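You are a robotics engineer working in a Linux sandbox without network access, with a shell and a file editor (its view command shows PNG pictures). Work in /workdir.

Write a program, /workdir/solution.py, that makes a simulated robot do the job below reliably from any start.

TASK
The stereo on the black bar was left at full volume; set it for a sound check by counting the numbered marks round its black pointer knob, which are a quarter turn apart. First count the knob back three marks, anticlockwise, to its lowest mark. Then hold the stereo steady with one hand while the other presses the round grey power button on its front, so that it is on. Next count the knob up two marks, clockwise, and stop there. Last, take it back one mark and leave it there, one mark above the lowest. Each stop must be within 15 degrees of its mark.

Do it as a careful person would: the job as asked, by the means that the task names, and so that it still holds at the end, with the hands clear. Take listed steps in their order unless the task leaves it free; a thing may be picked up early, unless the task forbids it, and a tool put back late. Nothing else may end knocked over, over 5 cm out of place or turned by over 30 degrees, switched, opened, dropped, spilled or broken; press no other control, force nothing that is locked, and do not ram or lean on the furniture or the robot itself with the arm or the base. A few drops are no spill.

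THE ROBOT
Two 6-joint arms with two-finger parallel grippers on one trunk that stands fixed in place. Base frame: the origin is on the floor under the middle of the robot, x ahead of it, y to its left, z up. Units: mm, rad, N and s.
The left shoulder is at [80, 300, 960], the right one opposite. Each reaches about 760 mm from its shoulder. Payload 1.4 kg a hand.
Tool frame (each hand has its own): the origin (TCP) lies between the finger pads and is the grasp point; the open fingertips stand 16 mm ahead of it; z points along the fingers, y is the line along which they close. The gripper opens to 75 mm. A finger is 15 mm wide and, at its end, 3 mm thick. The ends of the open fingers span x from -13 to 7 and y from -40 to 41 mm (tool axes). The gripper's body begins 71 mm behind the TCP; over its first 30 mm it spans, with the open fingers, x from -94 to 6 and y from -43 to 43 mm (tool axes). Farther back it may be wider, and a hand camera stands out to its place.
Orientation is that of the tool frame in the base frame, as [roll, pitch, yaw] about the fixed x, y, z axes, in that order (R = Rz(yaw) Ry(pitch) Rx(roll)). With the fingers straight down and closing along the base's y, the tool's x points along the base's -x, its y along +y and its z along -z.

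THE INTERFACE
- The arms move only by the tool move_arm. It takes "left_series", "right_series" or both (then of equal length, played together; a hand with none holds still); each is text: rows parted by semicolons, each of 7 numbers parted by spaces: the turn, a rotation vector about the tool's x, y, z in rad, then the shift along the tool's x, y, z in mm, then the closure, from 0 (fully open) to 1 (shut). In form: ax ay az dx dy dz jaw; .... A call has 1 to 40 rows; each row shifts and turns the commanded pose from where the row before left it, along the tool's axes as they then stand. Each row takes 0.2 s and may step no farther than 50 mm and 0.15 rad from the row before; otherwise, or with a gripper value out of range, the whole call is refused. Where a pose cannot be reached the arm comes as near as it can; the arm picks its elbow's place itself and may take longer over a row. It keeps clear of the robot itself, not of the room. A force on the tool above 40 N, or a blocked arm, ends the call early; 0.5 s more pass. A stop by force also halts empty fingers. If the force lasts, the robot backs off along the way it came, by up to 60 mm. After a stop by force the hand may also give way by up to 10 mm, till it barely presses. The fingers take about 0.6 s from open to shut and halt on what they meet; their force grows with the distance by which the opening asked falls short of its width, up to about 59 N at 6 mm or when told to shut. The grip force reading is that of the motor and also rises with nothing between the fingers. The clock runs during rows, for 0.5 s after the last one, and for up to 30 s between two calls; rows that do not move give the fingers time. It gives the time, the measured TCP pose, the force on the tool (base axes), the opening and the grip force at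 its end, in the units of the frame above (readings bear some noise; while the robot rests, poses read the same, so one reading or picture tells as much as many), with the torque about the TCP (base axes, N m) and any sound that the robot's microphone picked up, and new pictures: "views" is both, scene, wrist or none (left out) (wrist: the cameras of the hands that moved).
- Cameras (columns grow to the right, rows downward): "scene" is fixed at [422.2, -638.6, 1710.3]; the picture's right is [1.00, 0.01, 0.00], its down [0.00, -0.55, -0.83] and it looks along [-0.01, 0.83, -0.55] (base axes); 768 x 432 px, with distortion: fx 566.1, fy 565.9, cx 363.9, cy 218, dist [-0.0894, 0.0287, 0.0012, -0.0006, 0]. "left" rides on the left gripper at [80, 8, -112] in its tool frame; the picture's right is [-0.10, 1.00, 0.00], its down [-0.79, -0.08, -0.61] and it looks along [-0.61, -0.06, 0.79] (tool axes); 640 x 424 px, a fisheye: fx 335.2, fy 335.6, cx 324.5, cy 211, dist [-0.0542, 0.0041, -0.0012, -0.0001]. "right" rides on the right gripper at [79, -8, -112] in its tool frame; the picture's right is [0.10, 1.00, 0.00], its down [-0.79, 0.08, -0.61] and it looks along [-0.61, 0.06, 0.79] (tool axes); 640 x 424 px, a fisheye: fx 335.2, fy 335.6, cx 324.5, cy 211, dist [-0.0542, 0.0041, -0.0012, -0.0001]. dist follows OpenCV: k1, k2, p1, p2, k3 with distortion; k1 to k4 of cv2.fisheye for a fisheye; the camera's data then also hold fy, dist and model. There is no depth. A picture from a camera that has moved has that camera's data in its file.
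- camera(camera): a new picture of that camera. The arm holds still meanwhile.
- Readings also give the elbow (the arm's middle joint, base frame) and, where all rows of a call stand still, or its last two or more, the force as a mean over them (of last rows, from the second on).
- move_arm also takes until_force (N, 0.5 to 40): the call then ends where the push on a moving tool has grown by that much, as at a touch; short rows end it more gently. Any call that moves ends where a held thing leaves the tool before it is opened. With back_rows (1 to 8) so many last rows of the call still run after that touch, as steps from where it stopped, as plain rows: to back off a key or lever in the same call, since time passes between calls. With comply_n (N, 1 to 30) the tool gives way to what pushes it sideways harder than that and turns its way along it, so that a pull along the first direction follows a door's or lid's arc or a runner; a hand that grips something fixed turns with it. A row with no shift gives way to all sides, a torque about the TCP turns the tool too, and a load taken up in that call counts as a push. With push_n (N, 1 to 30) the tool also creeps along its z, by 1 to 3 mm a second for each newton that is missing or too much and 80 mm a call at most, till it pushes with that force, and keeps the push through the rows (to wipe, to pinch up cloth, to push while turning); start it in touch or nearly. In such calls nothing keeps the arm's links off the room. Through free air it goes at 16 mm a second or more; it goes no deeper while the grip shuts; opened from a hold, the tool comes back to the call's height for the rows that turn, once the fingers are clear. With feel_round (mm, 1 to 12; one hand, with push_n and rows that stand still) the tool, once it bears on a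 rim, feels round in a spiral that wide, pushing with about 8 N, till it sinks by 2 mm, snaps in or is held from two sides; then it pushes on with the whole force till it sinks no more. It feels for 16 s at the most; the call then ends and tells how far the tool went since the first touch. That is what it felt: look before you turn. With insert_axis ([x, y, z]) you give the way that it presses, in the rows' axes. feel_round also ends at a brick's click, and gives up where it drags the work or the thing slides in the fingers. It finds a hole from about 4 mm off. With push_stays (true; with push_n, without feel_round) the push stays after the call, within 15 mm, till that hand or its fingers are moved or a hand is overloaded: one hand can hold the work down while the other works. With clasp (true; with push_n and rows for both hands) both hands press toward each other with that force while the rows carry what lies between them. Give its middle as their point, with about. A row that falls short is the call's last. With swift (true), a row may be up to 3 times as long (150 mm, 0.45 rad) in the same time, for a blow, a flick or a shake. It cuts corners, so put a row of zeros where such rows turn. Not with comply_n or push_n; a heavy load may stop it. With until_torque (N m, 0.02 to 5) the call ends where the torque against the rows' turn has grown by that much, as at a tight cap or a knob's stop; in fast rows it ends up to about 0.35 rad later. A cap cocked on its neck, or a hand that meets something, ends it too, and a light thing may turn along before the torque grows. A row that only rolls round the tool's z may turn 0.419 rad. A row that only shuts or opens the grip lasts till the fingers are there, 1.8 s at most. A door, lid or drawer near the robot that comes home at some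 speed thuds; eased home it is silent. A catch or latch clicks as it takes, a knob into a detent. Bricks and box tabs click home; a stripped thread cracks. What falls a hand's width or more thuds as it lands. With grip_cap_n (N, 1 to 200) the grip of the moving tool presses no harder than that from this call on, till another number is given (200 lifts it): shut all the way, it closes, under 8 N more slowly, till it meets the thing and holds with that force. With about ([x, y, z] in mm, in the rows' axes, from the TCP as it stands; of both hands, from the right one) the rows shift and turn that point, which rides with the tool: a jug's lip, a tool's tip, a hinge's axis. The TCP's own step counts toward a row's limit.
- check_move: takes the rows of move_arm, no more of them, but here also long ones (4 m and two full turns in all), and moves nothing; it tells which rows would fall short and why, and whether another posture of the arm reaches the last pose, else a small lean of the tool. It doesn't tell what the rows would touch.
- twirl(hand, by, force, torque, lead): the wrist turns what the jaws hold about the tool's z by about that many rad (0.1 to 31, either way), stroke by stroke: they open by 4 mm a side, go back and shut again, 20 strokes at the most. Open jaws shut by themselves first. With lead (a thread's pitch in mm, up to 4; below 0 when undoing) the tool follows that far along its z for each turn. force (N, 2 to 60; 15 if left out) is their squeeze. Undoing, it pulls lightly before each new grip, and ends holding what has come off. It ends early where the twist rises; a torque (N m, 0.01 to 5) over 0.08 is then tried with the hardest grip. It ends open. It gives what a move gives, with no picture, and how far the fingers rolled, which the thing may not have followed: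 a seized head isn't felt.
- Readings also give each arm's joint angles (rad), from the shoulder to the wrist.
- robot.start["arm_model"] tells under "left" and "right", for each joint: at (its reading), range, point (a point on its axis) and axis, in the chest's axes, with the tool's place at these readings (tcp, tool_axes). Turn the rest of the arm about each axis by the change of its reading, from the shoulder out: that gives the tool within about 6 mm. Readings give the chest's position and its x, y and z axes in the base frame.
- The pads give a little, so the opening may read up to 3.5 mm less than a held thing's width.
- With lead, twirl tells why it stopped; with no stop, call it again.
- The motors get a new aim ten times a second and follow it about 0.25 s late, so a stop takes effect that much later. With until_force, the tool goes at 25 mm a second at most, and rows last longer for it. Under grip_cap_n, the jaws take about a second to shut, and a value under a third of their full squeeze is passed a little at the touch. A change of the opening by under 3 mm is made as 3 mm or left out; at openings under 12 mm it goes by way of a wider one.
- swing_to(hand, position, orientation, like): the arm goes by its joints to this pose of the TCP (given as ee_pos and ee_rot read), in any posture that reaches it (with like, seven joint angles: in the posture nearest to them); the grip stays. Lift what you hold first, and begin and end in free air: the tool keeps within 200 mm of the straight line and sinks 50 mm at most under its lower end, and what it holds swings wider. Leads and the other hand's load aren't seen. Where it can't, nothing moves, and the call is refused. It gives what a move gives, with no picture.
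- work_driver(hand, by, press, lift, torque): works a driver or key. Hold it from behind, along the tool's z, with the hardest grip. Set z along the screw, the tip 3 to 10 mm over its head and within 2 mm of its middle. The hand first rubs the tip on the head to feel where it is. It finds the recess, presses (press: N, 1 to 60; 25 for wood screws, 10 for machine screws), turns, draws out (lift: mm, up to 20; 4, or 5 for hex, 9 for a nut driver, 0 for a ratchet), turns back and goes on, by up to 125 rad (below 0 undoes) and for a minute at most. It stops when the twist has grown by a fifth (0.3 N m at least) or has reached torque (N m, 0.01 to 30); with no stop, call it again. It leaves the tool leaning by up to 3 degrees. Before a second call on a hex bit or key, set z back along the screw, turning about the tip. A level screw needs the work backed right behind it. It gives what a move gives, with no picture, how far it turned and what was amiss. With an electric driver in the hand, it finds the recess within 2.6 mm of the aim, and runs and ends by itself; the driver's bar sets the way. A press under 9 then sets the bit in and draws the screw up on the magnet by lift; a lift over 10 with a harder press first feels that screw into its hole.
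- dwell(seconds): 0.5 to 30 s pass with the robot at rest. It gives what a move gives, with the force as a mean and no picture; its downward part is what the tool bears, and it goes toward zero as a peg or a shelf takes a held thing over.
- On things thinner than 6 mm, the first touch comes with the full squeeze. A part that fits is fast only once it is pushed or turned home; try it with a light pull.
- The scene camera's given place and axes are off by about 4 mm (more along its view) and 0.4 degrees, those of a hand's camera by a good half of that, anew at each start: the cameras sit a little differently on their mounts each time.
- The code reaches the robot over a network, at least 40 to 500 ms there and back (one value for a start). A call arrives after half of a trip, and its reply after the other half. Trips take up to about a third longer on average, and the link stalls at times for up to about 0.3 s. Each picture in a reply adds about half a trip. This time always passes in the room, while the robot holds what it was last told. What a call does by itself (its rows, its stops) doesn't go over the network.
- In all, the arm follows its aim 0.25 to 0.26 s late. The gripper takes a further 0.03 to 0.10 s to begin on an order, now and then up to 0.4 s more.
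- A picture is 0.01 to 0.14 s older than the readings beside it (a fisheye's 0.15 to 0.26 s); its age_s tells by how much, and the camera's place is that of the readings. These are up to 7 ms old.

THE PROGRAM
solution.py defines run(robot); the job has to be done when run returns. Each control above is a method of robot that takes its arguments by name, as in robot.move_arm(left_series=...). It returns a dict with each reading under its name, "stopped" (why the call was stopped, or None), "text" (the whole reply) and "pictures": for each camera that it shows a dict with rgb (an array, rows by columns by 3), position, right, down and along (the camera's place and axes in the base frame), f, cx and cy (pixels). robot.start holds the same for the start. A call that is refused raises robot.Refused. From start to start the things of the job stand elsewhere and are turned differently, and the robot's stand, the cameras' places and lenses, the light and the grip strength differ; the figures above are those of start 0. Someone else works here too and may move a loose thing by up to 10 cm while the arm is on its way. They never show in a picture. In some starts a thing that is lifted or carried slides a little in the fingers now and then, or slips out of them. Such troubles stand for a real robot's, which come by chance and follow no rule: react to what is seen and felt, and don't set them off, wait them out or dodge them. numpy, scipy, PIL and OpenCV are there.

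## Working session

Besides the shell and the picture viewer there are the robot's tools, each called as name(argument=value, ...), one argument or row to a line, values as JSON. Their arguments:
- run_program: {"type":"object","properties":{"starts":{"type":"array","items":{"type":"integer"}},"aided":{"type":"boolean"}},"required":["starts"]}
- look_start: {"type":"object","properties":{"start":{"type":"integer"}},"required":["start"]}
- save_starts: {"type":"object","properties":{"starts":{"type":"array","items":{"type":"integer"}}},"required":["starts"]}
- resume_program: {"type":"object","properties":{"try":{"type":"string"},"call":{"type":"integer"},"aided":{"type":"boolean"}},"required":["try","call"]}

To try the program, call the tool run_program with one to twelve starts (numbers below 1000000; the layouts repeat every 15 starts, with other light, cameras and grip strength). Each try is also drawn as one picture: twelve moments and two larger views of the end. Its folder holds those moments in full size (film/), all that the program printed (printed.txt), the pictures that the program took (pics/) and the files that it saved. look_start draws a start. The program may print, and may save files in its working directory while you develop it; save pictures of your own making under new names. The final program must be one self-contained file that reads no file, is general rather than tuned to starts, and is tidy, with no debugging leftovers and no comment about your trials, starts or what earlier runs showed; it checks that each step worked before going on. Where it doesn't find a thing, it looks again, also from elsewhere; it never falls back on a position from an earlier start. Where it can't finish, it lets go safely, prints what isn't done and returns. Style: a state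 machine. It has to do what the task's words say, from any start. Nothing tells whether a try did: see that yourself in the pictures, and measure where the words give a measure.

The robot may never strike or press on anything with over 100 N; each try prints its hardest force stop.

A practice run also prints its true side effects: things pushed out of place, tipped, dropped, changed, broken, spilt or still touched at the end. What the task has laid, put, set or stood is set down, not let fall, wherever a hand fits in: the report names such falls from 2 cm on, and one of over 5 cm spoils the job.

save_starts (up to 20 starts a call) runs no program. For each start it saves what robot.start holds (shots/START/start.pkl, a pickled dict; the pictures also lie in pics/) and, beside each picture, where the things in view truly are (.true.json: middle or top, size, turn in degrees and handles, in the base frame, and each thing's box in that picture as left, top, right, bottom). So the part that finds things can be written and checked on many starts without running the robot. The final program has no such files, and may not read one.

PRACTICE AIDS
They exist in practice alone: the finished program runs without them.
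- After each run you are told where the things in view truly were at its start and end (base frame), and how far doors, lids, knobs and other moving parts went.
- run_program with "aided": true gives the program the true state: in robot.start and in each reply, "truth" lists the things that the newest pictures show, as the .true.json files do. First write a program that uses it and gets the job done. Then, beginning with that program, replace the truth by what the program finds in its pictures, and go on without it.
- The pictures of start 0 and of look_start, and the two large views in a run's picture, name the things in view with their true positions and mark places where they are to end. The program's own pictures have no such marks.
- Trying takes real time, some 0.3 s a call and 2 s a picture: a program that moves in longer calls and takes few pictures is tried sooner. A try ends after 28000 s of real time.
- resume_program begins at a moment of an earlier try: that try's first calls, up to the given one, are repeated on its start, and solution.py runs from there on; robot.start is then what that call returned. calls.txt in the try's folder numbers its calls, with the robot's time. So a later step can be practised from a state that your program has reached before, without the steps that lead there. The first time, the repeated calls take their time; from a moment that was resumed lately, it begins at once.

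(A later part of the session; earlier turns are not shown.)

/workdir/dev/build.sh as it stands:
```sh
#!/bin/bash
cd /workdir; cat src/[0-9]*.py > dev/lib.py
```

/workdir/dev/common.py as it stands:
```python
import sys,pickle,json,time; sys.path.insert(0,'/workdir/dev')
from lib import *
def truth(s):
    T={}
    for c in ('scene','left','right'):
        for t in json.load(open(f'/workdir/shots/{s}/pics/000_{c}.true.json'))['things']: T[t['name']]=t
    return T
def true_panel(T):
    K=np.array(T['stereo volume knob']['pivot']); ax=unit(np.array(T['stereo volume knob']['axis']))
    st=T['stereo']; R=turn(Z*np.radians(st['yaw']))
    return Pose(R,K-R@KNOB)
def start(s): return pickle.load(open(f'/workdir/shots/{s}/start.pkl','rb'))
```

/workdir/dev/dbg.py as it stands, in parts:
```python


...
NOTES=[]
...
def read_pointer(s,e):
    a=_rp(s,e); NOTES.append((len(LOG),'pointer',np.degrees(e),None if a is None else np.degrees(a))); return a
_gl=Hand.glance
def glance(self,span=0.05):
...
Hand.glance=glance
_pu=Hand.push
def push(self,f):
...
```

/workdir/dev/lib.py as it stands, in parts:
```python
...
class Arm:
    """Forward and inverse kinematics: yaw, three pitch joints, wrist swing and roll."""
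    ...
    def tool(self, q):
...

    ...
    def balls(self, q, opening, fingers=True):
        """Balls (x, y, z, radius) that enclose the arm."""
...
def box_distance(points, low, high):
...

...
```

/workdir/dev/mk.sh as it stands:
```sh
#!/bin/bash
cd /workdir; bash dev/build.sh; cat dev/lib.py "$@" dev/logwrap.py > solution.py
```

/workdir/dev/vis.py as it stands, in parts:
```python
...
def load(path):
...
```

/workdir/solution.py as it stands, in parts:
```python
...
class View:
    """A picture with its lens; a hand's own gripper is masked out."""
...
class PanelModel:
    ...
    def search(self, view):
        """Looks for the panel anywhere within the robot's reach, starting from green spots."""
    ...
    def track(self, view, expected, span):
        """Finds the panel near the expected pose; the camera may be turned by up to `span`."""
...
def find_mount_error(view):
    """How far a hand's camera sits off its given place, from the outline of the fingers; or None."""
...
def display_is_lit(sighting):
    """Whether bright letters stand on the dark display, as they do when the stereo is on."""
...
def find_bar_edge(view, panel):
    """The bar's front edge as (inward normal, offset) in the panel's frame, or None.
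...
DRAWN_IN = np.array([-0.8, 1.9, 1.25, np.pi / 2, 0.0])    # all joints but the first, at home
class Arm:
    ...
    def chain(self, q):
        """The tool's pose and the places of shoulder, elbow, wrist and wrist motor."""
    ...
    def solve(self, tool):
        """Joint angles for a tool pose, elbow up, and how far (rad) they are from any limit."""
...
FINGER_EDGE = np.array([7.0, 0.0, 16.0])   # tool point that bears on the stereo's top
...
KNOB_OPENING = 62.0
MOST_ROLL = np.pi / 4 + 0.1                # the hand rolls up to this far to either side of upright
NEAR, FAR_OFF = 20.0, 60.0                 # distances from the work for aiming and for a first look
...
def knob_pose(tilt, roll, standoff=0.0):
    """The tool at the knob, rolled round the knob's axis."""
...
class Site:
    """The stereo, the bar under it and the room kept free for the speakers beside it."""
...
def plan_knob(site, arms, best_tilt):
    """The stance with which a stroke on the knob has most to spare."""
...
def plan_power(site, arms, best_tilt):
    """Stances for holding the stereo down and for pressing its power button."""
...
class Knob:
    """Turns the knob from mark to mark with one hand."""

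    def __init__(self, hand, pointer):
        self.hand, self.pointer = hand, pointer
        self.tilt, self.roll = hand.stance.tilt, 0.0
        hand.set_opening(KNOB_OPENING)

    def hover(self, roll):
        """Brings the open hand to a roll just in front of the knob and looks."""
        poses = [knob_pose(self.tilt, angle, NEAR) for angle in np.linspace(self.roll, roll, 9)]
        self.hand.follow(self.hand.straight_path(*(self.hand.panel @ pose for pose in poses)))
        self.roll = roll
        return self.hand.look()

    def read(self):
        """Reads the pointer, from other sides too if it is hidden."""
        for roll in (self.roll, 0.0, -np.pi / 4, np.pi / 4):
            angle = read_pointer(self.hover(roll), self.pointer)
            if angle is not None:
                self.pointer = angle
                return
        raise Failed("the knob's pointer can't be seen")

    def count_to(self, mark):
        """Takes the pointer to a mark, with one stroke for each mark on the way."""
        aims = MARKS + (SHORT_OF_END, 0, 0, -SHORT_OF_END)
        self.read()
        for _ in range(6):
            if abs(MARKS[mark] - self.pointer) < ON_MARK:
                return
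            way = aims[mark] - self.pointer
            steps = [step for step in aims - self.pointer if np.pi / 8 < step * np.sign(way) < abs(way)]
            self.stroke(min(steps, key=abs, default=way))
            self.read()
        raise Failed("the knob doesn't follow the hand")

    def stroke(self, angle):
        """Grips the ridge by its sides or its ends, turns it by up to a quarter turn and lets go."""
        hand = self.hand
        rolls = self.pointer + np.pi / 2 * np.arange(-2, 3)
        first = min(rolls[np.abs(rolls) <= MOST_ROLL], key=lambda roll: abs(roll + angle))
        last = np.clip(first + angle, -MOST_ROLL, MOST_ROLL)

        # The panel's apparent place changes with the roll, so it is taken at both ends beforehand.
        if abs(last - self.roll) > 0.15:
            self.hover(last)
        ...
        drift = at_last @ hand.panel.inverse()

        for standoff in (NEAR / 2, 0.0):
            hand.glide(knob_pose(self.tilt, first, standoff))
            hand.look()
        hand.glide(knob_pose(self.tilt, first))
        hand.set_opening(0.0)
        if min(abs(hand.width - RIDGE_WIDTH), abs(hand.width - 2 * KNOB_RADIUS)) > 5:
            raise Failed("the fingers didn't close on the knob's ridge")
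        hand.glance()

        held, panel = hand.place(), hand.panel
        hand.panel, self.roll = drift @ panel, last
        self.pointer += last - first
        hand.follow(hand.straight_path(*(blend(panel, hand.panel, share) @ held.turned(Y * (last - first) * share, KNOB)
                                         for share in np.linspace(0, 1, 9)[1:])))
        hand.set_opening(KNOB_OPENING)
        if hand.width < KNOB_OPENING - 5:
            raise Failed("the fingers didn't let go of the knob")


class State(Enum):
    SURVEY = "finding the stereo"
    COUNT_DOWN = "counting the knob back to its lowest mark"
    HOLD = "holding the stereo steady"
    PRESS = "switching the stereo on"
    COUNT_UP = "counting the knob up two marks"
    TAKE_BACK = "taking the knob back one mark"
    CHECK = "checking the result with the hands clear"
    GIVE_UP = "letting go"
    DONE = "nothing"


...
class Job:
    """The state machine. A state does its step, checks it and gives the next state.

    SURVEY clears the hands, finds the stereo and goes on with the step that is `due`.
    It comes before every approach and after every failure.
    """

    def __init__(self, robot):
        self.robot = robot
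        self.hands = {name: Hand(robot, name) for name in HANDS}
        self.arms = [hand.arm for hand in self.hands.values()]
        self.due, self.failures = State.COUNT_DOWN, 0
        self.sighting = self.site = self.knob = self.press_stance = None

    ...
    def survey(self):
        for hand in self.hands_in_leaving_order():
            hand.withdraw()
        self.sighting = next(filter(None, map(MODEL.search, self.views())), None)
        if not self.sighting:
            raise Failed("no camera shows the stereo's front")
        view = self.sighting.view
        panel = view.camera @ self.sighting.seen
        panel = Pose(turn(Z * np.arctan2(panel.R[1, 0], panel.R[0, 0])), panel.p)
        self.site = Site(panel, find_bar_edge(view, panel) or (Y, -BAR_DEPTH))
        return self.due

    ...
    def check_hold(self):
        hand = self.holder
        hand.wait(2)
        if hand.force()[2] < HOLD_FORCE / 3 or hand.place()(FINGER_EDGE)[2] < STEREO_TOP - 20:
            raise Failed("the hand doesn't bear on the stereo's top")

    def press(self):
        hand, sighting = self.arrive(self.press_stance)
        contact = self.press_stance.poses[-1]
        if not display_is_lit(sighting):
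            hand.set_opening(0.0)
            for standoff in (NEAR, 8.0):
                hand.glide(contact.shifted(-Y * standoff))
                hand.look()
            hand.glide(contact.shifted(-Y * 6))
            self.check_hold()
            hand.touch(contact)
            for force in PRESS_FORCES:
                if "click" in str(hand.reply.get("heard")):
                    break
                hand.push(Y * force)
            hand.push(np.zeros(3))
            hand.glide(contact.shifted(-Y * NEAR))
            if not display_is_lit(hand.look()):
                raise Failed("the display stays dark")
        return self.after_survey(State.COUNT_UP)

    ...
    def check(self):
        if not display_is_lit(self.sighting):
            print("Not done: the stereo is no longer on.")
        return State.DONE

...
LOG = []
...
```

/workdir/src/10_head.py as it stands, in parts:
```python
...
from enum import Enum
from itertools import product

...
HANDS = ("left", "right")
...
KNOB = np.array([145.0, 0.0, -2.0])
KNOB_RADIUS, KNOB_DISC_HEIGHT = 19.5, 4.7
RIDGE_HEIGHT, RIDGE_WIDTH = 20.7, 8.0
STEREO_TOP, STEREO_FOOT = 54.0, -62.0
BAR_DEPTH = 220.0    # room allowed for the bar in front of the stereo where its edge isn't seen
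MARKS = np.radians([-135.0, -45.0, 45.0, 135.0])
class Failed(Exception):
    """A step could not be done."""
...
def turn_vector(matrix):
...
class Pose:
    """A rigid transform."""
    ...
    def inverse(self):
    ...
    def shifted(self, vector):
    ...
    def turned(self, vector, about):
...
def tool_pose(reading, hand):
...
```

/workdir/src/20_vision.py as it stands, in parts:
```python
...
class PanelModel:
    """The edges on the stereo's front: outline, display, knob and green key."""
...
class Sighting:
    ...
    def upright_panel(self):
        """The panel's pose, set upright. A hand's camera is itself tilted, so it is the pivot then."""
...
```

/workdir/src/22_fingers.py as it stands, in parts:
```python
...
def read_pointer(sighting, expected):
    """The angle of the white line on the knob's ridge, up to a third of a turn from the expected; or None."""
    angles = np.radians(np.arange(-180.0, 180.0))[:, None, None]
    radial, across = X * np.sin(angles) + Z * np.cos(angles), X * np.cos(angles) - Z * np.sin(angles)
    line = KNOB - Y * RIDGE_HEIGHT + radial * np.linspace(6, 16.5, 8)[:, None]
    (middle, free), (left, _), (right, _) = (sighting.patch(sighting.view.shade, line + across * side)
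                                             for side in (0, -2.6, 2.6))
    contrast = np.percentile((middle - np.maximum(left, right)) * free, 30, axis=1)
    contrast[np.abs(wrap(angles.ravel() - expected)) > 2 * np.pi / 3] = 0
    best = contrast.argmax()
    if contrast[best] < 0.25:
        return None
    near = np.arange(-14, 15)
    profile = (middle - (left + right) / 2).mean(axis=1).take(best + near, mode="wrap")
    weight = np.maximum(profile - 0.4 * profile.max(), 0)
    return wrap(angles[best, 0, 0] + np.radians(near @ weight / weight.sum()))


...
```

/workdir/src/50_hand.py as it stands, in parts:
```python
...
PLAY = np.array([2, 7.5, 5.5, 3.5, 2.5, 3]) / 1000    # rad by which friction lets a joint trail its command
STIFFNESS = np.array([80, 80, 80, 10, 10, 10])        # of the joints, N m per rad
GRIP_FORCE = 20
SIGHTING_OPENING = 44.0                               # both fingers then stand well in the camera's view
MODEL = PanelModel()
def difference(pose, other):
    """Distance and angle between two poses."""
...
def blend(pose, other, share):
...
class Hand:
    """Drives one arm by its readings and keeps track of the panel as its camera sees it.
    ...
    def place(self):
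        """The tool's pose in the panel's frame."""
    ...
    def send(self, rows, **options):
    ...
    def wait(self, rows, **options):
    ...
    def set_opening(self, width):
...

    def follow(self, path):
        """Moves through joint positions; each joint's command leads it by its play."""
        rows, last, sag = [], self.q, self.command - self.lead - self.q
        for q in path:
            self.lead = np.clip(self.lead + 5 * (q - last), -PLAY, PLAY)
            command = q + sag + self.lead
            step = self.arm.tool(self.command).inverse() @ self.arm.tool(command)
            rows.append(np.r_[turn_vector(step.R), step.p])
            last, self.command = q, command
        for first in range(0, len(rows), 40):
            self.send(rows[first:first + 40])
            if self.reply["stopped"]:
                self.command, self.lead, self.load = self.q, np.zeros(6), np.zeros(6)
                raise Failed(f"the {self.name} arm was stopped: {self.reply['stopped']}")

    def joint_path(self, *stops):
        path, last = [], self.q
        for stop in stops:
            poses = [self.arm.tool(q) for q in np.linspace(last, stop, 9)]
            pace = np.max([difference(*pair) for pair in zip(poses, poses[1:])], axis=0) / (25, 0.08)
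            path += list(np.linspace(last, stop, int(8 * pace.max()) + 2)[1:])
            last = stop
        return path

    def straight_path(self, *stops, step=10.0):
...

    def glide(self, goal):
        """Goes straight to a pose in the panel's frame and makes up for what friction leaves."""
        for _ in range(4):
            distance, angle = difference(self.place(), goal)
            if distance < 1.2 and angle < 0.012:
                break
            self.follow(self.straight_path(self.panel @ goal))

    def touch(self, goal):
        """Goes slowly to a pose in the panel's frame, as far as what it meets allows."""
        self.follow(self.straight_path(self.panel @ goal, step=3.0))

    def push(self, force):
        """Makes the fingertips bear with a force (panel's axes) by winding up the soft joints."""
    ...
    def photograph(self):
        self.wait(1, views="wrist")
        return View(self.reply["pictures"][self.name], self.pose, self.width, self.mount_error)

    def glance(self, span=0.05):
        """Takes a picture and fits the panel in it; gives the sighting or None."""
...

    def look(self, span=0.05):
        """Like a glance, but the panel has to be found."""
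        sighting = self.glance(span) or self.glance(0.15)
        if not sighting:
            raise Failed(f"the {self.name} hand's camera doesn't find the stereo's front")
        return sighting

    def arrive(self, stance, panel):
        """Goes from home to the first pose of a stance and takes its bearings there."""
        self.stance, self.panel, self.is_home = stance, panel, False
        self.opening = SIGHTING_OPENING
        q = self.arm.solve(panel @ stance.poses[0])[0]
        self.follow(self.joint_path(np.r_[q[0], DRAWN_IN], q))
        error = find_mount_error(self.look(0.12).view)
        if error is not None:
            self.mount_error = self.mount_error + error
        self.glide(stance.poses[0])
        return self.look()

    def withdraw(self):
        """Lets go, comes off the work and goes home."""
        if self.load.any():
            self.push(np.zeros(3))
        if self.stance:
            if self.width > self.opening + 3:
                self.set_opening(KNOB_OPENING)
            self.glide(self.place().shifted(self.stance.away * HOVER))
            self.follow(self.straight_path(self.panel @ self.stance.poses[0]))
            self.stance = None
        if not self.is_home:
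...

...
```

```bash
cd /workdir && python - <<'EOF'
p='src/50_hand.py'; s=open(p).read()
a=s.index("    def glide(self"); b=s.index("    def touch(self")
s=s[:a]+'''    def glide(self, goal):
        """Goes straight to a pose in the panel's frame and makes up for what friction leaves."""
        for _ in range(4):
            distance, angle = difference(self.place(), goal)
            if distance < 1.2 and angle < 0.012:
                return
            self.follow(self.straight_path(self.panel @ goal))
        if difference(self.place(), goal)[0] > 6:
            raise Failed(f"the {self.name} hand doesn't get where it should")

'''+s[b:]
a=s.index("    def glance(self"); b=s.index("    def withdraw(self")
s=s[:a]+'''    def look(self, span=0.05):
        """Fits the panel in a new picture, if need be in a second one and with a wider search."""
        for again in (False, True):
            view = self.photograph()
            camera = self.pose @ view.mount
            sighting = MODEL.track(view, camera.inverse() @ self.panel, 0.15 if again else span)
            if again and not sighting:
                sighting = MODEL.search(view)
            if sighting:
                self.panel = camera @ sighting.seen
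                return sighting
        raise Failed(f"the {self.name} hand's camera doesn't find the stereo's front")

    def arrive(self, stance, panel):
        """Goes from home to the first pose of a stance and takes its bearings there."""
        self.stance, self.panel, self.is_home = stance, panel, False
        self.opening, front = SIGHTING_OPENING, stance.poses[0]
        q = self.arm.solve(panel @ front)[0]
        self.follow(self.joint_path(np.r_[q[0], DRAWN_IN], q))
        error = find_mount_error(self.look(0.12).view)
        if error is not None:
            self.mount_error = self.mount_error + error
        if difference(self.place(), front)[0] > 60:
            self.stance = None
            raise Failed("the stereo is no longer where it was seen")
        self.glide(front)
        return self.look()

'''+s[b:]
open(p,'w').write(s)
EOF
cat > src/60_job.py <<'EOF'
# ----------------------------------------------------------------- the job

AIMS = MARKS + np.radians([2, 0, 0, -2])    # the outer marks are end stops, which are not to be forced
ON_MARK = np.radians(6.0)                   # a stop that is farther from its aim is put right
HOLD_FORCES = (12, 15, 18, 21)
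FIRM_HOLD, LEAST_HOLD = 10.0, 6.0
PRESS_FORCES = (2, 4, 6, 9, 12, 16, 20, 25)
BEST_TILTS = (0.45, 0.15, 0.7)              # after a failure the hand comes and looks from another angle
MOST_FAILURES = 6


class Knob:
    """Turns the knob from mark to mark with one hand."""

    def __init__(self, hand, pointer):
        self.hand, self.pointer = hand, pointer
        self.stance, self.tilt, self.roll = hand.stance, hand.stance.tilt, 0.0
        hand.set_opening(KNOB_OPENING)

    def hover(self, roll):
        """Brings the open hand to a roll just in front of the knob and looks."""
        angles = np.linspace(self.roll, roll, int(abs(roll - self.roll) / 0.2) + 2)
        self.hand.follow(self.hand.straight_path(*(self.hand.panel @ knob_pose(self.tilt, angle, NEAR)
                                                   for angle in angles)))
        self.roll = roll
        return self.hand.look()

    def read(self):
        """Reads the pointer, from other sides too if it is hidden."""
        for roll in (self.roll, 0.0, -np.pi / 4, np.pi / 4):
            angle = read_pointer(self.hover(roll), self.pointer)
            if angle is not None:
                self.pointer = angle
                return
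        raise Failed("the knob's pointer can't be seen")

    def count_to(self, mark):
        """Takes the pointer to a mark, with one stroke for each mark on the way."""
        for _ in range(7):
            self.read()
            way = AIMS[mark] - self.pointer
            if abs(way) < ON_MARK:
                return
            steps = [step for step in AIMS - self.pointer if np.pi / 8 < step * np.sign(way) < abs(way)]
            self.stroke(min(steps, key=abs, default=way))
        raise Failed("the knob doesn't follow the hand")

    def stroke(self, angle):
        """Grips the ridge by its sides or its ends, turns it by up to a quarter turn and lets go."""
        hand = self.hand
        rolls = self.pointer + np.pi / 2 * np.arange(-2, 3)
        first = min(rolls[np.abs(rolls) <= MOST_ROLL], key=lambda roll: abs(roll + angle))
        last = np.clip(first + angle, -MOST_ROLL, MOST_ROLL)

        # The panel's apparent place changes with the roll, so it is taken at both ends beforehand.
        if abs(last - self.roll) > 0.15:
            self.hover(last)
        at_last = hand.panel
        self.hover(first)
        drift = at_last @ hand.panel.inverse()

        for standoff in (NEAR / 2, 0.0):
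            hand.glide(knob_pose(self.tilt, first, standoff))
            hand.look()
        hand.glide(knob_pose(self.tilt, first))
        hand.set_opening(0.0)
        if min(abs(hand.width - RIDGE_WIDTH), abs(hand.width - 2 * KNOB_RADIUS)) > 5:
            raise Failed("the fingers didn't close on the knob's ridge")
        hand.look()

        held, panel, angle = hand.place(), hand.panel, last - first
        hand.panel, self.roll = drift @ panel, last
        self.pointer += angle
        hand.follow(hand.straight_path(*(blend(panel, hand.panel, share) @ held.turned(Y * angle * share, KNOB)
                                         for share in np.linspace(0, 1, 9)[1:])))
        hand.set_opening(KNOB_OPENING)
        if hand.width < KNOB_OPENING - 5:
            raise Failed("the fingers didn't let go of the knob")


class State(Enum):
    SURVEY = "finding the stereo"
    COUNT_DOWN = "counting the knob back to its lowest mark"
    HOLD = "holding the stereo steady"
    PRESS = "switching the stereo on"
    COUNT_UP = "counting the knob up two marks"
    TAKE_BACK = "taking the knob back one mark"
    CHECK = "checking the result with the hands clear"
    GIVE_UP = "letting go"
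    DONE = "done"


STEPS = (State.COUNT_DOWN, State.HOLD, State.PRESS, State.COUNT_UP, State.TAKE_BACK, State.CHECK)


class Job:
    """The state machine. A state does its step, checks it and gives the next state.

    SURVEY clears the hands, finds the stereo and goes on with the step that is `due`.
    It comes between the steps that use different hands, and after every failure.
    """

    def __init__(self, robot):
        self.robot = robot
        self.hands = {name: Hand(robot, name) for name in HANDS}
        self.arms = [hand.arm for hand in self.hands.values()]
        self.due, self.failures = State.COUNT_DOWN, 0
        self.site = self.knob = self.holder = self.press_stance = None
        self.is_on = False

    def run(self):
        state = State.SURVEY
        while state is not State.DONE:
            try:
                state = getattr(self, state.name.lower())()
            except (Failed, self.robot.Refused) as trouble:
                print(f"Trouble while {state.value}: {trouble}.")
                self.failures += 1
                state = State.SURVEY if self.failures < MOST_FAILURES else State.GIVE_UP

    def after_survey(self, step):
        self.due = step
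        return State.SURVEY

    def best_tilt(self):
        return BEST_TILTS[self.failures % len(BEST_TILTS)]

    def hands_in_leaving_order(self):
        """A hand at the front leaves before the one that holds the stereo down."""
        return sorted(self.hands.values(), key=lambda hand: (hand.is_home, hand is self.holder))

    def arrive(self, stance):
        hand = self.hands[stance.arm.hand]
        return hand, hand.arrive(stance, self.site.panel)

    def count_to(self, mark):
        if not self.knob or self.knob.hand.stance is not self.knob.stance:
            hand, _ = self.arrive(plan_knob(self.site, self.arms, self.best_tilt()))
            self.knob = Knob(hand, self.knob.pointer if self.knob else MARKS[-1])
        self.knob.count_to(mark)

    def check_hold(self):
        hand = self.holder
        hand.wait(3)
        if hand.force()[2] < LEAST_HOLD or hand.place()(FINGER_EDGE)[2] < STEREO_TOP - 40:
            raise Failed("the hand doesn't bear on the stereo's top")

    # The states.

    def survey(self):
        for hand in self.hands_in_leaving_order():
            hand.withdraw()
        scene = View(self.robot.camera(camera="scene")["pictures"]["scene"])
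        views = chain([scene], (hand.photograph() for hand in self.hands.values()))
        sighting = next(filter(None, (MODEL.search(view, self.site and self.site.panel) for view in views)), None)
        if not sighting:
            raise Failed("no camera shows the stereo's front")
        self.is_on, panel = display_is_lit(sighting), sighting.upright_panel()
        # The first fit is the better one while nothing has changed, as the display was still dark.
        if not self.site or self.failures or difference(self.site.panel, panel)[0] > 30:
            self.site = Site(panel, find_bar_edge(scene, panel) or (Y, -BAR_DEPTH))
        return self.due

    def count_down(self):
        self.count_to(0)
        return self.after_survey(State.HOLD)

    def hold(self):
        if self.is_on:
            self.due = State.COUNT_UP
            return self.due
        stance, self.press_stance = plan_power(self.site, self.arms, self.best_tilt())
        self.holder, _ = self.arrive(stance)
        _, hover, contact = stance.poses
        self.holder.set_opening(0.0)
        self.holder.glide(hover)
        self.holder.touch(contact)
        for force in HOLD_FORCES:
            self.holder.push(-Z * force)
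            if self.holder.force()[2] > FIRM_HOLD:
                break
        self.check_hold()
        return State.PRESS

    def press(self):
        hand, sighting = self.arrive(self.press_stance)
        if not display_is_lit(sighting):
            contact = self.press_stance.poses[-1]
            hand.set_opening(0.0)
            for standoff in (NEAR, 8.0):
                hand.glide(contact.shifted(-Y * standoff))
                hand.look()
            hand.glide(contact.shifted(-Y * 6))
            self.check_hold()
            hand.touch(contact)
            for force in PRESS_FORCES:
                if "click" in str(hand.reply.get("heard")):
                    break
                hand.push(Y * force)
            hand.push(np.zeros(3))
            hand.glide(contact.shifted(-Y * NEAR))
            if not display_is_lit(hand.look()):
                raise Failed("the display stays dark")
        return self.after_survey(State.COUNT_UP)

    def count_up(self):
        self.count_to(2)
        self.robot.dwell(seconds=1.0)
        self.due = State.TAKE_BACK
        return self.due

    def take_back(self):
        self.count_to(1)
        return self.after_survey(State.CHECK)

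    def check(self):
        print("Done." if self.is_on else "Not done: the stereo is no longer on.")
        return State.DONE

    def give_up(self):
        for hand in self.hands_in_leaving_order():
            try:
                hand.withdraw()
            except (Failed, self.robot.Refused) as trouble:
                print(f"The {hand.name} hand is not clear: {trouble}.")
        print("Not done: " + "; ".join(step.value for step in STEPS[STEPS.index(self.due):]) + ".")
        return State.DONE


def run(robot):
    Job(robot).run()
EOF
sed -i 's/^from itertools import product/from itertools import chain, product/' src/10_head.py
python - <<'EOF'
p='/workdir/dev/dbg.py'; s=open(p).read()
a=s.index("_gl=Hand.glance"); b=s.index("_pu=Hand.push")
s=s[:a]+'''_gl=Hand.look
def look(self,span=0.05):
    old=self.place(); n=len(LOG)
    try: s=_gl(self,span)
    except Failed:
        NOTES.append((len(LOG),'glance',self.name,None,(0,0),old,self.panel,self.mount_error)); raise
    new=self.place()
    if len(LOG)>n+1: NOTES.append((n+1,'glance',self.name,None,(0,0),old,self.panel,self.mount_error))
    NOTES.append((len(LOG),'glance',self.name,(s.matches,round(s.share,2)),difference(old,new),new,self.panel,self.mount_error)); return s
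Hand.look=look
'''+s[b:]
open(p,'w').write(s)
EOF
bash dev/mk.sh dev/dbg.py; python -c "import ast;ast.parse(open('solution.py').read())"; rm -f runs/008*/log.pkl
```

```text
(no output)
```

run_program(
  starts=[123,124,125,113,114,117],
)

```text
start 123: the program ran to its end; ended at 338 s after 199 calls; force stops 0; side effects: none; picture: runs/013_start123/film.png
truly, at the start (base frame, mm): stereo volume knob middle [624.0, -262.0, 1095.0], turned to 270.0 degrees (shut 0.0, open 270.0); stereo middle [754.0, -110.0, 1097.0], turned -87.0 degrees; stereo rewind button middle [621.0, -137.0, 1070.0], slid to -0.0 (shut 0.0, open 3.0); stereo play button middle [618.0, -77.0, 1070.0], slid to -0.0 (shut 0.0, open 3.0); loudspeaker middle [720.0, 450.0, 1135.0], turned -90.0 degrees
truly, at the end (base frame, mm): stereo volume knob middle [624.0, -262.0, 1095.0], turned to 89.1 degrees (shut 0.0, open 270.0); stereo middle [754.0, -110.0, 1097.0], turned -87.0 degrees; stereo power button middle [612.0, 43.0, 1085.0], slid to -0.0 (shut 0.0, open 3.0); stereo rewind button middle [621.0, -137.0, 1070.0], slid to -0.0 (shut 0.0, open 3.0)
truly, parts that move: stereo volume knob turns from 0 (shut) to 270 (open) degrees: 270 at the start, 2.4 to 270 on the way, 89.1 at the end; stereo rewind button slides from 0 (shut) to 3 (open) mm: -0 at the start, -0 to -0 on the way, -0 at the end; stereo play button slides from 0 (shut) to 3 (open) mm: -0 at the start, -0 to -0 on the way, -0 at the end; stereo tape lid turns from 0 (shut) to 100 (open) degrees: -0 at the start, -0 to -0 on the way, -0 at the end; stereo power button slides from 0 (shut) to 3 (open) mm: -0 at the start, -0 to 1.4 on the way, -0 at the end
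Done.

start 124: the program ran to its end; ended at 356 s after 211 calls; force stops 0; side effects: none; picture: runs/013_start124/film.png
truly, at the start (base frame, mm): stereo volume knob middle [621.0, -126.0, 1095.0], turned to 270.0 degrees (shut 0.0, open 270.0); stereo middle [741.0, 34.0, 1097.0], turned -83.0 degrees; stereo power button middle [589.0, 177.0, 1085.0], slid to -0.0 (shut 0.0, open 3.0); stereo play button middle [603.0, 58.0, 1070.0], slid to -0.0 (shut 0.0, open 3.0); stereo rewind button middle [611.0, -2.0, 1070.0], slid to -0.0 (shut 0.0, open 3.0); loudspeaker middle [670.0, 500.0, 1135.0], turned -90.0 degrees
truly, at the end (base frame, mm): stereo volume knob middle [621.0, -126.0, 1095.0], turned to 90.1 degrees (shut 0.0, open 270.0); stereo middle [741.0, 34.0, 1097.0], turned -83.0 degrees; stereo power button middle [589.0, 177.0, 1085.0], slid to -0.0 (shut 0.0, open 3.0)
truly, parts that move: stereo volume knob turns from 0 (shut) to 270 (open) degrees: 270 at the start, 2.9 to 270 on the way, 90.1 at the end; stereo power button slides from 0 (shut) to 3 (open) mm: -0 at the start, -0 to 2.7 on the way, -0 at the end; stereo play button slides from 0 (shut) to 3 (open) mm: -0 at the start, -0 to -0 on the way, -0 at the end; stereo rewind button slides from 0 (shut) to 3 (open) mm: -0 at the start, -0 to -0 on the way, -0 at the end; stereo tape lid turns from 0 (shut) to 100 (open) degrees: -0 at the start, -0 to -0 on the way, -0 at the end
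Done.

start 125: the program ran to its end; ended at 361 s after 188 calls; force stops 0; side effects: none; picture: runs/013_start125/film.png
truly, at the start (base frame, mm): stereo volume knob middle [563.0, -249.0, 1095.0], turned to 270.0 degrees (shut 0.0, open 270.0); stereo middle [714.0, -118.0, 1097.0], turned -95.0 degrees; stereo power button middle [596.0, 54.0, 1085.0], slid to -0.0 (shut 0.0, open 3.0); stereo rewind button middle [579.0, -125.0, 1070.0], slid to -0.0 (shut 0.0, open 3.0); stereo play button middle [585.0, -66.0, 1070.0], slid to -0.0 (shut 0.0, open 3.0); loudspeaker middle [670.0, 400.0, 1135.0], turned -90.0 degrees; stereo tape lid middle [659.0, -113.0, 1167.0], turned to -0.0 degrees (shut 0.0, open 100.0); stereo cord middle [810.0, 375.0, 1043.0]
truly, at the end (base frame, mm): stereo volume knob middle [563.0, -249.0, 1095.0], turned to 90.2 degrees (shut 0.0, open 270.0); stereo middle [714.0, -118.0, 1097.0], turned -95.0 degrees; stereo power button middle [596.0, 54.0, 1085.0], slid to -0.0 (shut 0.0, open 3.0); stereo rewind button middle [579.0, -125.0, 1070.0], slid to -0.0 (shut 0.0, open 3.0); stereo play button middle [585.0, -66.0, 1070.0], slid to -0.0 (shut 0.0, open 3.0)
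truly, parts that move: stereo volume knob turns from 0 (shut) to 270 (open) degrees: 270 at the start, 2.5 to 270 on the way, 90.2 at the end; stereo power button slides from 0 (shut) to 3 (open) mm: -0 at the start, -0 to 1.2 on the way, -0 at the end; stereo rewind button slides from 0 (shut) to 3 (open) mm: -0 at the start, -0 to -0 on the way, -0 at the end; stereo play button slides from 0 (shut) to 3 (open) mm: -0 at the start, -0 to -0 on the way, -0 at the end; stereo tape lid turns from 0 (shut) to 100 (open) degrees: -0 at the start, -0 to -0 on the way, -0 at the end
Done.

start 113: the program ran to its end; ended at 352 s after 202 calls; force stops 0; side effects: none; picture: runs/013_start113/film.png
truly, at the start (base frame, mm): stereo volume knob middle [520.0, -138.0, 1095.0], turned to 270.0 degrees (shut 0.0, open 270.0); stereo middle [719.0, -152.0, 1097.0], turned -141.0 degrees; stereo power button middle [758.0, 53.0, 1085.0], slid to -0.0 (shut 0.0, open 3.0); loudspeaker middle [424.0, -636.0, 1152.0], turned -135.0 degrees; speaker lead middle [602.0, -557.0, 1039.0]; stereo rewind button middle [619.0, -61.0, 1070.0], slid to -0.0 (shut 0.0, open 3.0); taped carton middle [389.0, -601.0, 750.0], turned -45.0 degrees; stereo tape lid middle [684.0, -109.0, 1167.0], turned to -0.0 degrees (shut 0.0, open 100.0)
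truly, at the end (base frame, mm): stereo volume knob middle [520.0, -138.0, 1095.0], turned to 90.6 degrees (shut 0.0, open 270.0); stereo middle [719.0, -152.0, 1097.0], turned -141.0 degrees; stereo power button middle [758.0, 53.0, 1085.0], slid to -0.0 (shut 0.0, open 3.0); loudspeaker middle [424.0, -636.0, 1152.0], turned -135.0 degrees
truly, parts that move: stereo volume knob turns from 0 (shut) to 270 (open) degrees: 270 at the start, 2.9 to 270 on the way, 90.6 at the end; stereo power button slides from 0 (shut) to 3 (open) mm: -0 at the start, -0 to 2.6 on the way, -0 at the end; stereo rewind button slides from 0 (shut) to 3 (open) mm: -0 at the start, -0 to -0 on the way, -0 at the end; stereo tape lid turns from 0 (shut) to 100 (open) degrees: -0 at the start, -0 to -0 on the way, -0 at the end; stereo play button slides from 0 (shut) to 3 (open) mm: -0 at the start, -0 to -0 on the way, -0 at the end
Done.

start 114: the program ran to its end; ended at 381 s after 203 calls; force stops 0; side effects: none; picture: runs/013_start114/film.png
truly, at the start (base frame, mm): stereo volume knob middle [673.0, 52.0, 1095.0], turned to 270.0 degrees (shut 0.0, open 270.0); stereo middle [663.0, 252.0, 1097.0], turned -44.0 degrees; stereo power button middle [455.0, 266.0, 1085.0], slid to -0.0 (shut 0.0, open 3.0); stereo play button middle [542.0, 183.0, 1070.0], slid to -0.0 (shut 0.0, open 3.0); stereo rewind button middle [585.0, 141.0, 1070.0], slid to -0.0 (shut 0.0, open 3.0); enamel cup middle [599.0, 448.0, 655.0], turned 41.0 degrees; bar gate door middle [449.0, 331.0, 494.0], turned to 0.0 degrees (shut 0.0, open 88.0); stereo tape lid middle [625.0, 212.0, 1167.0], turned to -0.0 degrees (shut 0.0, open 100.0); loudspeaker middle [262.0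, 615.0, 1135.0], turned -45.0 degrees
truly, at the end (base frame, mm): stereo volume knob middle [673.0, 52.0, 1095.0], turned to 91.2 degrees (shut 0.0, open 270.0); stereo middle [663.0, 252.0, 1097.0], turned -44.0 degrees; stereo power button middle [455.0, 266.0, 1085.0], slid to -0.0 (shut 0.0, open 3.0); stereo play button middle [542.0, 183.0, 1070.0], slid to -0.0 (shut 0.0, open 3.0); loudspeaker middle [262.0, 615.0, 1135.0], turned -45.0 degrees; round speaker middle [255.0, 608.0, 1305.0], turned 5.0 degrees; stereo rewind button middle [585.0, 141.0, 1070.0], slid to -0.0 (shut 0.0, open 3.0); stereo tape lid middle [625.0, 212.0, 1167.0], turned to -0.0 degrees (shut 0.0, open 100.0); stereo cord middle [369.0, 684.0, 1044.0]
truly, parts that move: stereo volume knob turns from 0 (shut) to 270 (open) degrees: 270 at the start, 3 to 270 on the way, 91.2 at the end; stereo power button slides from 0 (shut) to 3 (open) mm: -0 at the start, -0 to 2.2 on the way, -0 at the end; stereo play button slides from 0 (shut) to 3 (open) mm: -0 at the start, -0 to -0 on the way, -0 at the end; stereo rewind button slides from 0 (shut) to 3 (open) mm: -0 at the start, -0 to -0 on the way, -0 at the end; bar gate door turns from 0 (shut) to 88 (open) degrees: 0 at the start, 0 to 0 on the way, 0 at the end; stereo tape lid turns from 0 (shut) to 100 (open) degrees: -0 at the start, -0 to -0 on the way, -0 at the end
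Done.

start 117: the program ran to its end; ended at 335 s after 196 calls; force stops 0; side effects: none; picture: runs/013_start117/film.png
truly, at the start (base frame, mm): stereo volume knob middle [517.0, -196.0, 1095.0], turned to 270.0 degrees (shut 0.0, open 270.0); stereo middle [669.0, -66.0, 1097.0], turned -96.0 degrees; stereo power button middle [553.0, 107.0, 1085.0], slid to -0.0 (shut 0.0, open 3.0); loudspeaker middle [470.0, 400.0, 1135.0], turned -90.0 degrees; round speaker middle [460.0, 400.0, 1305.0], turned -40.0 degrees; stereo play button middle [540.0, -12.0, 1070.0], slid to -0.0 (shut 0.0, open 3.0); stereo rewind button middle [534.0, -72.0, 1070.0], slid to -0.0 (shut 0.0, open 3.0); speaker lead middle [714.0, 251.0, 1039.0]
truly, at the end (base frame, mm): stereo volume knob middle [517.0, -196.0, 1095.0], turned to 90.6 degrees (shut 0.0, open 270.0); stereo middle [669.0, -66.0, 1097.0], turned -96.0 degrees; stereo power button middle [553.0, 107.0, 1085.0], slid to -0.0 (shut 0.0, open 3.0); loudspeaker middle [470.0, 400.0, 1135.0], turned -90.0 degrees; round speaker middle [460.0, 400.0, 1305.0], turned -40.0 degrees; stereo play button middle [540.0, -12.0, 1070.0], slid to -0.0 (shut 0.0, open 3.0)
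truly, parts that move: stereo volume knob turns from 0 (shut) to 270 (open) degrees: 270 at the start, 3.2 to 270 on the way, 90.6 at the end; stereo power button slides from 0 (shut) to 3 (open) mm: -0 at the start, -0 to 1.8 on the way, -0 at the end; stereo play button slides from 0 (shut) to 3 (open) mm: -0 at the start, -0 to -0 on the way, -0 at the end; stereo rewind button slides from 0 (shut) to 3 (open) mm: -0 at the start, -0 to -0 on the way, -0 at the end; stereo tape lid turns from 0 (shut) to 100 (open) degrees: -0 at the start, -0 to -0 on the way, -0 at the end
Done.
```

```bash
cd /workdir/dev && python n3.py ../runs/013_start1* && python n1.py ../runs/013_start1* && ls ../runs/013_start114/film
```

```text
113 135 45 -45 -132 -132 -43 44 44 -45 | missed [] min 53 0.81 first 19,10,15,16 F 18 [0, 8, 40, 62]
114 136 45 -44 -132 -132 -47 44 44 -43 | missed [] min 63 0.76 first 8,6,5,6 F 16 [0, 8, 40, 62]
117 134 45 -44 -132 -131 -42 42 42 -44 | missed [] min 72 0.83 first 15,18,15,16 F 14 [0, 8, 40, 62]
123 134 45 -45 -131 -132 -44 42 42 -46 | missed [] min 72 0.86 first 10,9,15,10 F 15 [0, 8, 40, 62]
124 134 46 -45 -131 -132 -43 43 43 -44 | missed [] min 75 0.79 first 4,6,31,5 F 13 [0, 8, 40, 62]
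125 134 45 -44 -132 -132 -44 44 44 -44 | missed [] min 77 0.86 first 20,17,12,16 F 13 [0, 8, 40, 62]
../runs/013_start113
   86 hold right tilt 25 F [ 3.3 -0.7  9.6] then [ 2.4 -0.8 12.3] before [-5.8  1.6  4.6] tip [147.3  69.9  56.2]
   87 hold right tilt 25 F [ 2.8 -1.2 12.2] then [ 1.1 -0.2 13.6] before [ 3.  -0.5  9.7] tip [147.7  70.4  55.4]
   109 click at 6.0 F [-1.4 -2.1  1.5] tip [-157.8   -2.4   -9.4]
../runs/013_start114
   79 hold left tilt 35 F [-0.1  1.4 11.9] then [-0.7 -0.6 11.5] before [4.3 3.  5. ] tip [-150.9   70.6   52.7]
   103 click at 4.0 F [ 0.9 -4.8 -0.6] tip [-158.4   -5.8  -11.9]
../runs/013_start117
   80 hold right tilt 15 F [ 0.5 -3.1  8.5] then [-0.5 -2.  12.5] before [-1.9  2.9  2.8] tip [147.9  70.1  50.1]
   81 hold right tilt 15 F [-0.9 -1.8 12.5] then [ 1.2 -1.6 13. ] before [ 0.6 -3.3  8.4] tip [146.6  70.1  48.8]
   103 click at 2.0 F [-1.4 -6.4 -1.8] tip [-160.6   -8.2  -13.2]
../runs/013_start123
   88 hold right tilt 10 F [-0.1 -3.6  7.7] then [-0.  -0.8 13.9] before [0.7 3.2 2.8] tip [142.   48.8  39.3]
   89 hold right tilt 10 F [-1.2  0.4 13.9] then [ 0.4 -1.3 14.2] before [ 0.6 -4.2  7.4] tip [140.   49.9  37.3]
   110 click at 2.0 F [-2.1 -4.7 -1. ] tip [-161.8   -6.6  -15.9]
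../runs/013_start124
   94 hold right tilt 5 F [-0.7  1.4 12.7] then [-1.   0.8 11.9] before [-2.6  9.1  4. ] tip [155.2  52.9  48.7]
   112 click at 2.0 F [-1.8 -4.  -2. ] tip [-159.7   -6.1  -10.6]
../runs/013_start125
   85 hold right tilt 15 F [ 0.4 -2.1 10. ] then [-0.1 -3.1  8.5] before [-0.5  1.4  1. ] tip [149.3  69.5  39.7]
   101 click at 4.0 F [-2.4 -6.5 -1.4] tip [-161.9   -7.8  -12.5]
00_0s.png
01_24s.png
02_44s.png
03_72s.png
04_103s.png
05_126s.png
06_151s.png
07_180s.png
08_223s.png
09_280s.png
10_335s.png
11_381s.png
```

View /workdir/runs/013_start114/film.png

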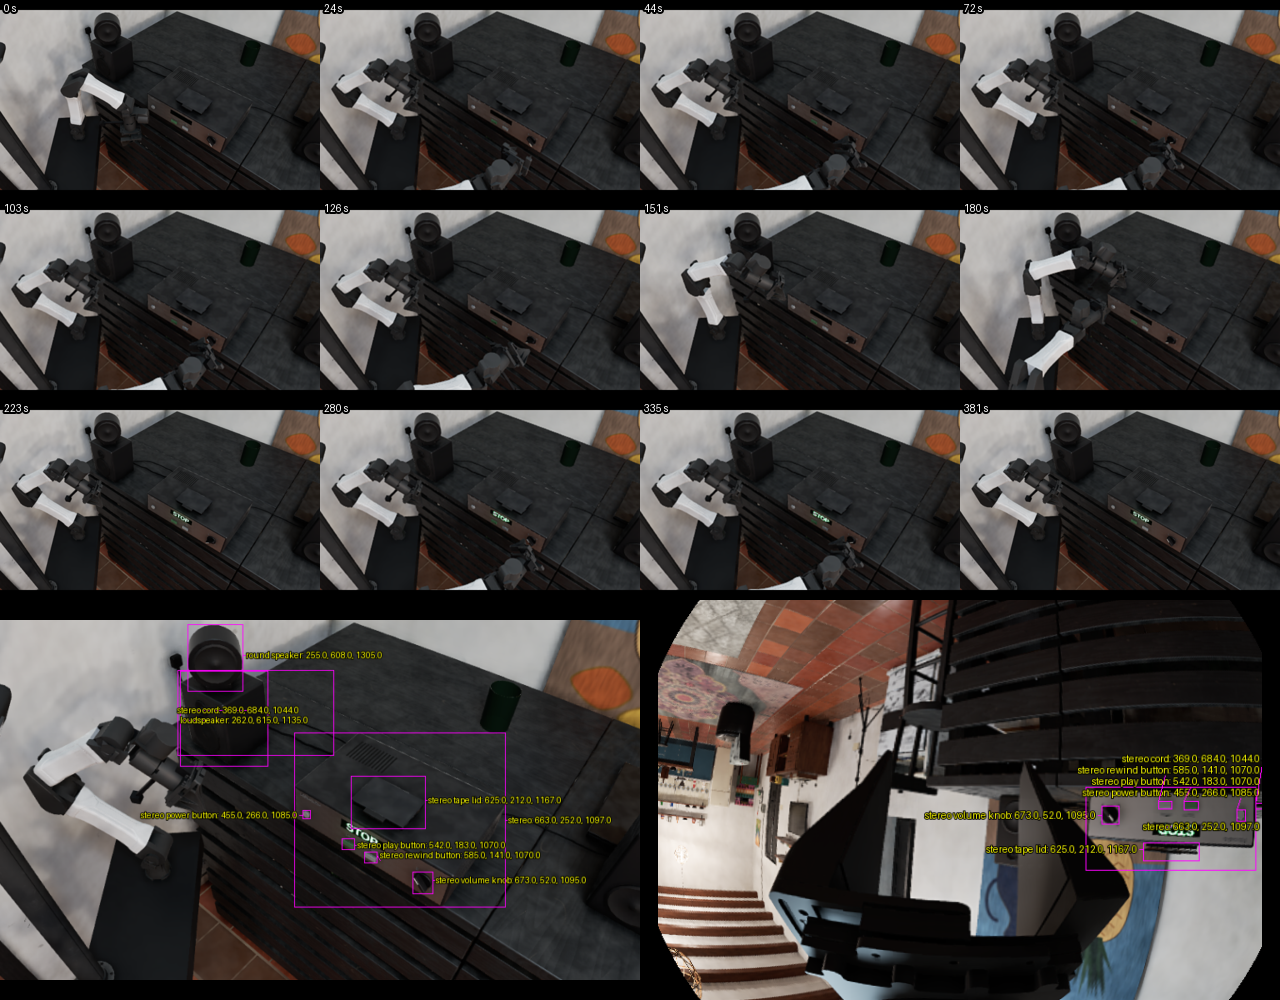

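```bash
cd /workdir && python - <<'EOF'
p='src/50_hand.py'; s=open(p).read()
a=s.index("    def follow(self"); b=s.index("    def joint_path(self")
s=s[:a]+'''    def follow(self, path):
        """Moves through joint positions; each joint's command leads it by its play."""
        last, sag = self.q, self.command - self.lead - self.q
        for first in range(0, len(path), MOST_ROWS):
            rows, command, lead = [], self.command, self.lead
            for q in path[first:first + MOST_ROWS]:
                lead = np.clip(lead + 5 * (q - last), -PLAY, PLAY)
                step = self.arm.tool(command).inverse() @ self.arm.tool(q + sag + lead)
                rows.append(np.r_[turn_vector(step.R), step.p])
                last, command = q, q + sag + lead
            self.send(rows)
            if self.reply["stopped"]:
                self.command, self.lead, self.load = self.q, np.zeros(6), np.zeros(6)
                raise Failed(f"the {self.name} arm was stopped ({self.reply['stopped']})")
            self.command, self.lead = command, lead

'''+s[b:]
s=s.replace("GRIP_FORCE = 20\n","MOST_ROWS = 40\nGRIP_FORCE = 20\n")
open(p,'w').write(s)
p='src/22_fingers.py'; s=open(p).read()
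s=s.replace("np.maximum(profile - 0.4 * profile.max(), 0)","np.maximum(profile - 0.4 * profile.max(), 1e-9)")
open(p,'w').write(s)
EOF
bash dev/build.sh; cd dev; cat > t36.py <<'EOF'
from common import *
E=pickle.load(open('edges.pkl','rb'))
for run in sys.argv[1:]:
    L=pickle.load(open(f'{run}/log.pkl','rb')); log=L['calls']; s0=int(run.split('start')[1]); arms={h:Arm(L['start'],h) for h in HANDS}
    inward,edge=E[s0%15]; best=(1e9,); bs=(1e9,)
    for n in L['notes']:
        if n[1]!='glance' or not n[3]: continue
        r=log[n[0]-1]; h=n[2]; a=arms[h]; b=a.balls(a.solve(tool_pose(r,h))[0],r[h+'_width'],fingers=False)
        pts=Pose(*n[6]).inverse()(b[:,:3]); k=len(b)-11
        pts[k:]=true_panel(truth(s0%15)).inverse()(b[k:,:3])
        ob=np.column_stack([np.abs(pts[:,0]),pts@inward-edge,pts[:,2]])
        d=box_distance(ob,(-1e4,0,-1e4),(1e4,1e4,STEREO_FOOT))-b[:,3]; best=min(best,(round(d.min()),n[0],int(d.argmin())))
    # whole run by readings, against the true bar
    P=true_panel(truth(s0%15)); site=Site(P,E[s0%15]); far=1e4
    for i,r in enumerate([L['start']]+log):
        if 'left_ee_pos' not in r: continue
        for h,a in arms.items():
            b=a.balls(a.solve(tool_pose(r,h))[0],r[h+'_width']); pts=P.inverse()(b[:,:3]); ob=np.column_stack([np.abs(pts[:,0]),pts@inward-edge,pts[:,2]])
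            d=np.minimum(box_distance(ob,(-far,0,-far),(far,far,STEREO_FOOT)),box_distance(ob,(345,20,-far),(far,far,290)))-b[:,3]; bs=min(bs,(round(d.min()),i,h[0],int(d.argmin())))
    print(run[-3:],'layout',s0%15,'bar clearance at looks',best,'by readings',bs)
EOF
python t36.py ../runs/012_start1{01,03,04,05,06,07,11,12} ../runs/013_start1*
cat > inject.py <<'EOF'


# ---- development only: faults injected into the program's own steps
FAULTS=dict(open=1,scene=0,press=1,stop=1,read=0)
_so=Hand.set_opening
def set_opening(self,w):
    if w==KNOB_OPENING and self.opening==0 and 30<self.width<45 and FAULTS['open']:
        FAULTS['open']=0; FAULTS['scene']=1; raise Failed('injected while gripping')
    _so(self,w)
Hand.set_opening=set_opening
_se=PanelModel.search
def search(self,view,last=None):
    if view.tool is None and FAULTS['scene']:
        FAULTS['scene']=0; print('injected blind scene'); return None
    return _se(self,view,last)
PanelModel.search=search
_ch=Job.check_hold; COUNT=[0]
def check_hold(self):
    _ch(self); COUNT[0]+=1
    if COUNT[0]==1:
        h=self.holder; h.command,h.lead,h.load=h.q,np.zeros(6),np.zeros(6); raise Failed('injected stop under load')
    if COUNT[0]==3: FAULTS['read']=2; raise Failed('injected before the press')
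Job.check_hold=check_hold
_rd=Knob.read
def read(self):
    if FAULTS['read']:
        FAULTS['read']-=1
        if not FAULTS['read']: raise Failed('injected after a stroke up')
    _rd(self)
Knob.read=read
EOF
cd ..; bash dev/mk.sh dev/dbg.py dev/inject.py
```

```text
101 layout 11 bar clearance at looks (82, 105, 4) by readings (31, 25, 'l', 6)
103 layout 13 bar clearance at looks (87, 26, 2) by readings (22, 0, 'l', 34)
104 layout 14 bar clearance at looks (82, 27, 2) by readings (39, 188, 'r', 6)
105 layout 0 bar clearance at looks (103, 24, 2) by readings (10, 0, 'l', 0)
106 layout 1 bar clearance at looks (65, 58, 2) by readings (8, 16, 'r', 6)
107 layout 2 bar clearance at looks (107, 28, 2) by readings (27, 27, 'r', 6)
111 layout 6 bar clearance at looks (77, 105, 4) by readings (-5, 0, 'r', 11)
112 layout 7 bar clearance at looks (30, 36, 15) by readings (23, 99, 'l', 23)
113 layout 8 bar clearance at looks (76, 100, 4) by readings (-12, 0, 'r', 11)
114 layout 9 bar clearance at looks (100, 25, 2) by readings (25, 25, 'r', 6)
117 layout 12 bar clearance at looks (23, 107, 15) by readings (9, 0, 'l', 5)
123 layout 3 bar clearance at looks (85, 58, 2) by readings (46, 164, 'r', 0)
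124 layout 4 bar clearance at looks (64, 67, 4) by readings (19, 103, 'l', 6)
125 layout 5 bar clearance at looks (94, 152, 0) by readings (31, 0, 'l', 34)
```

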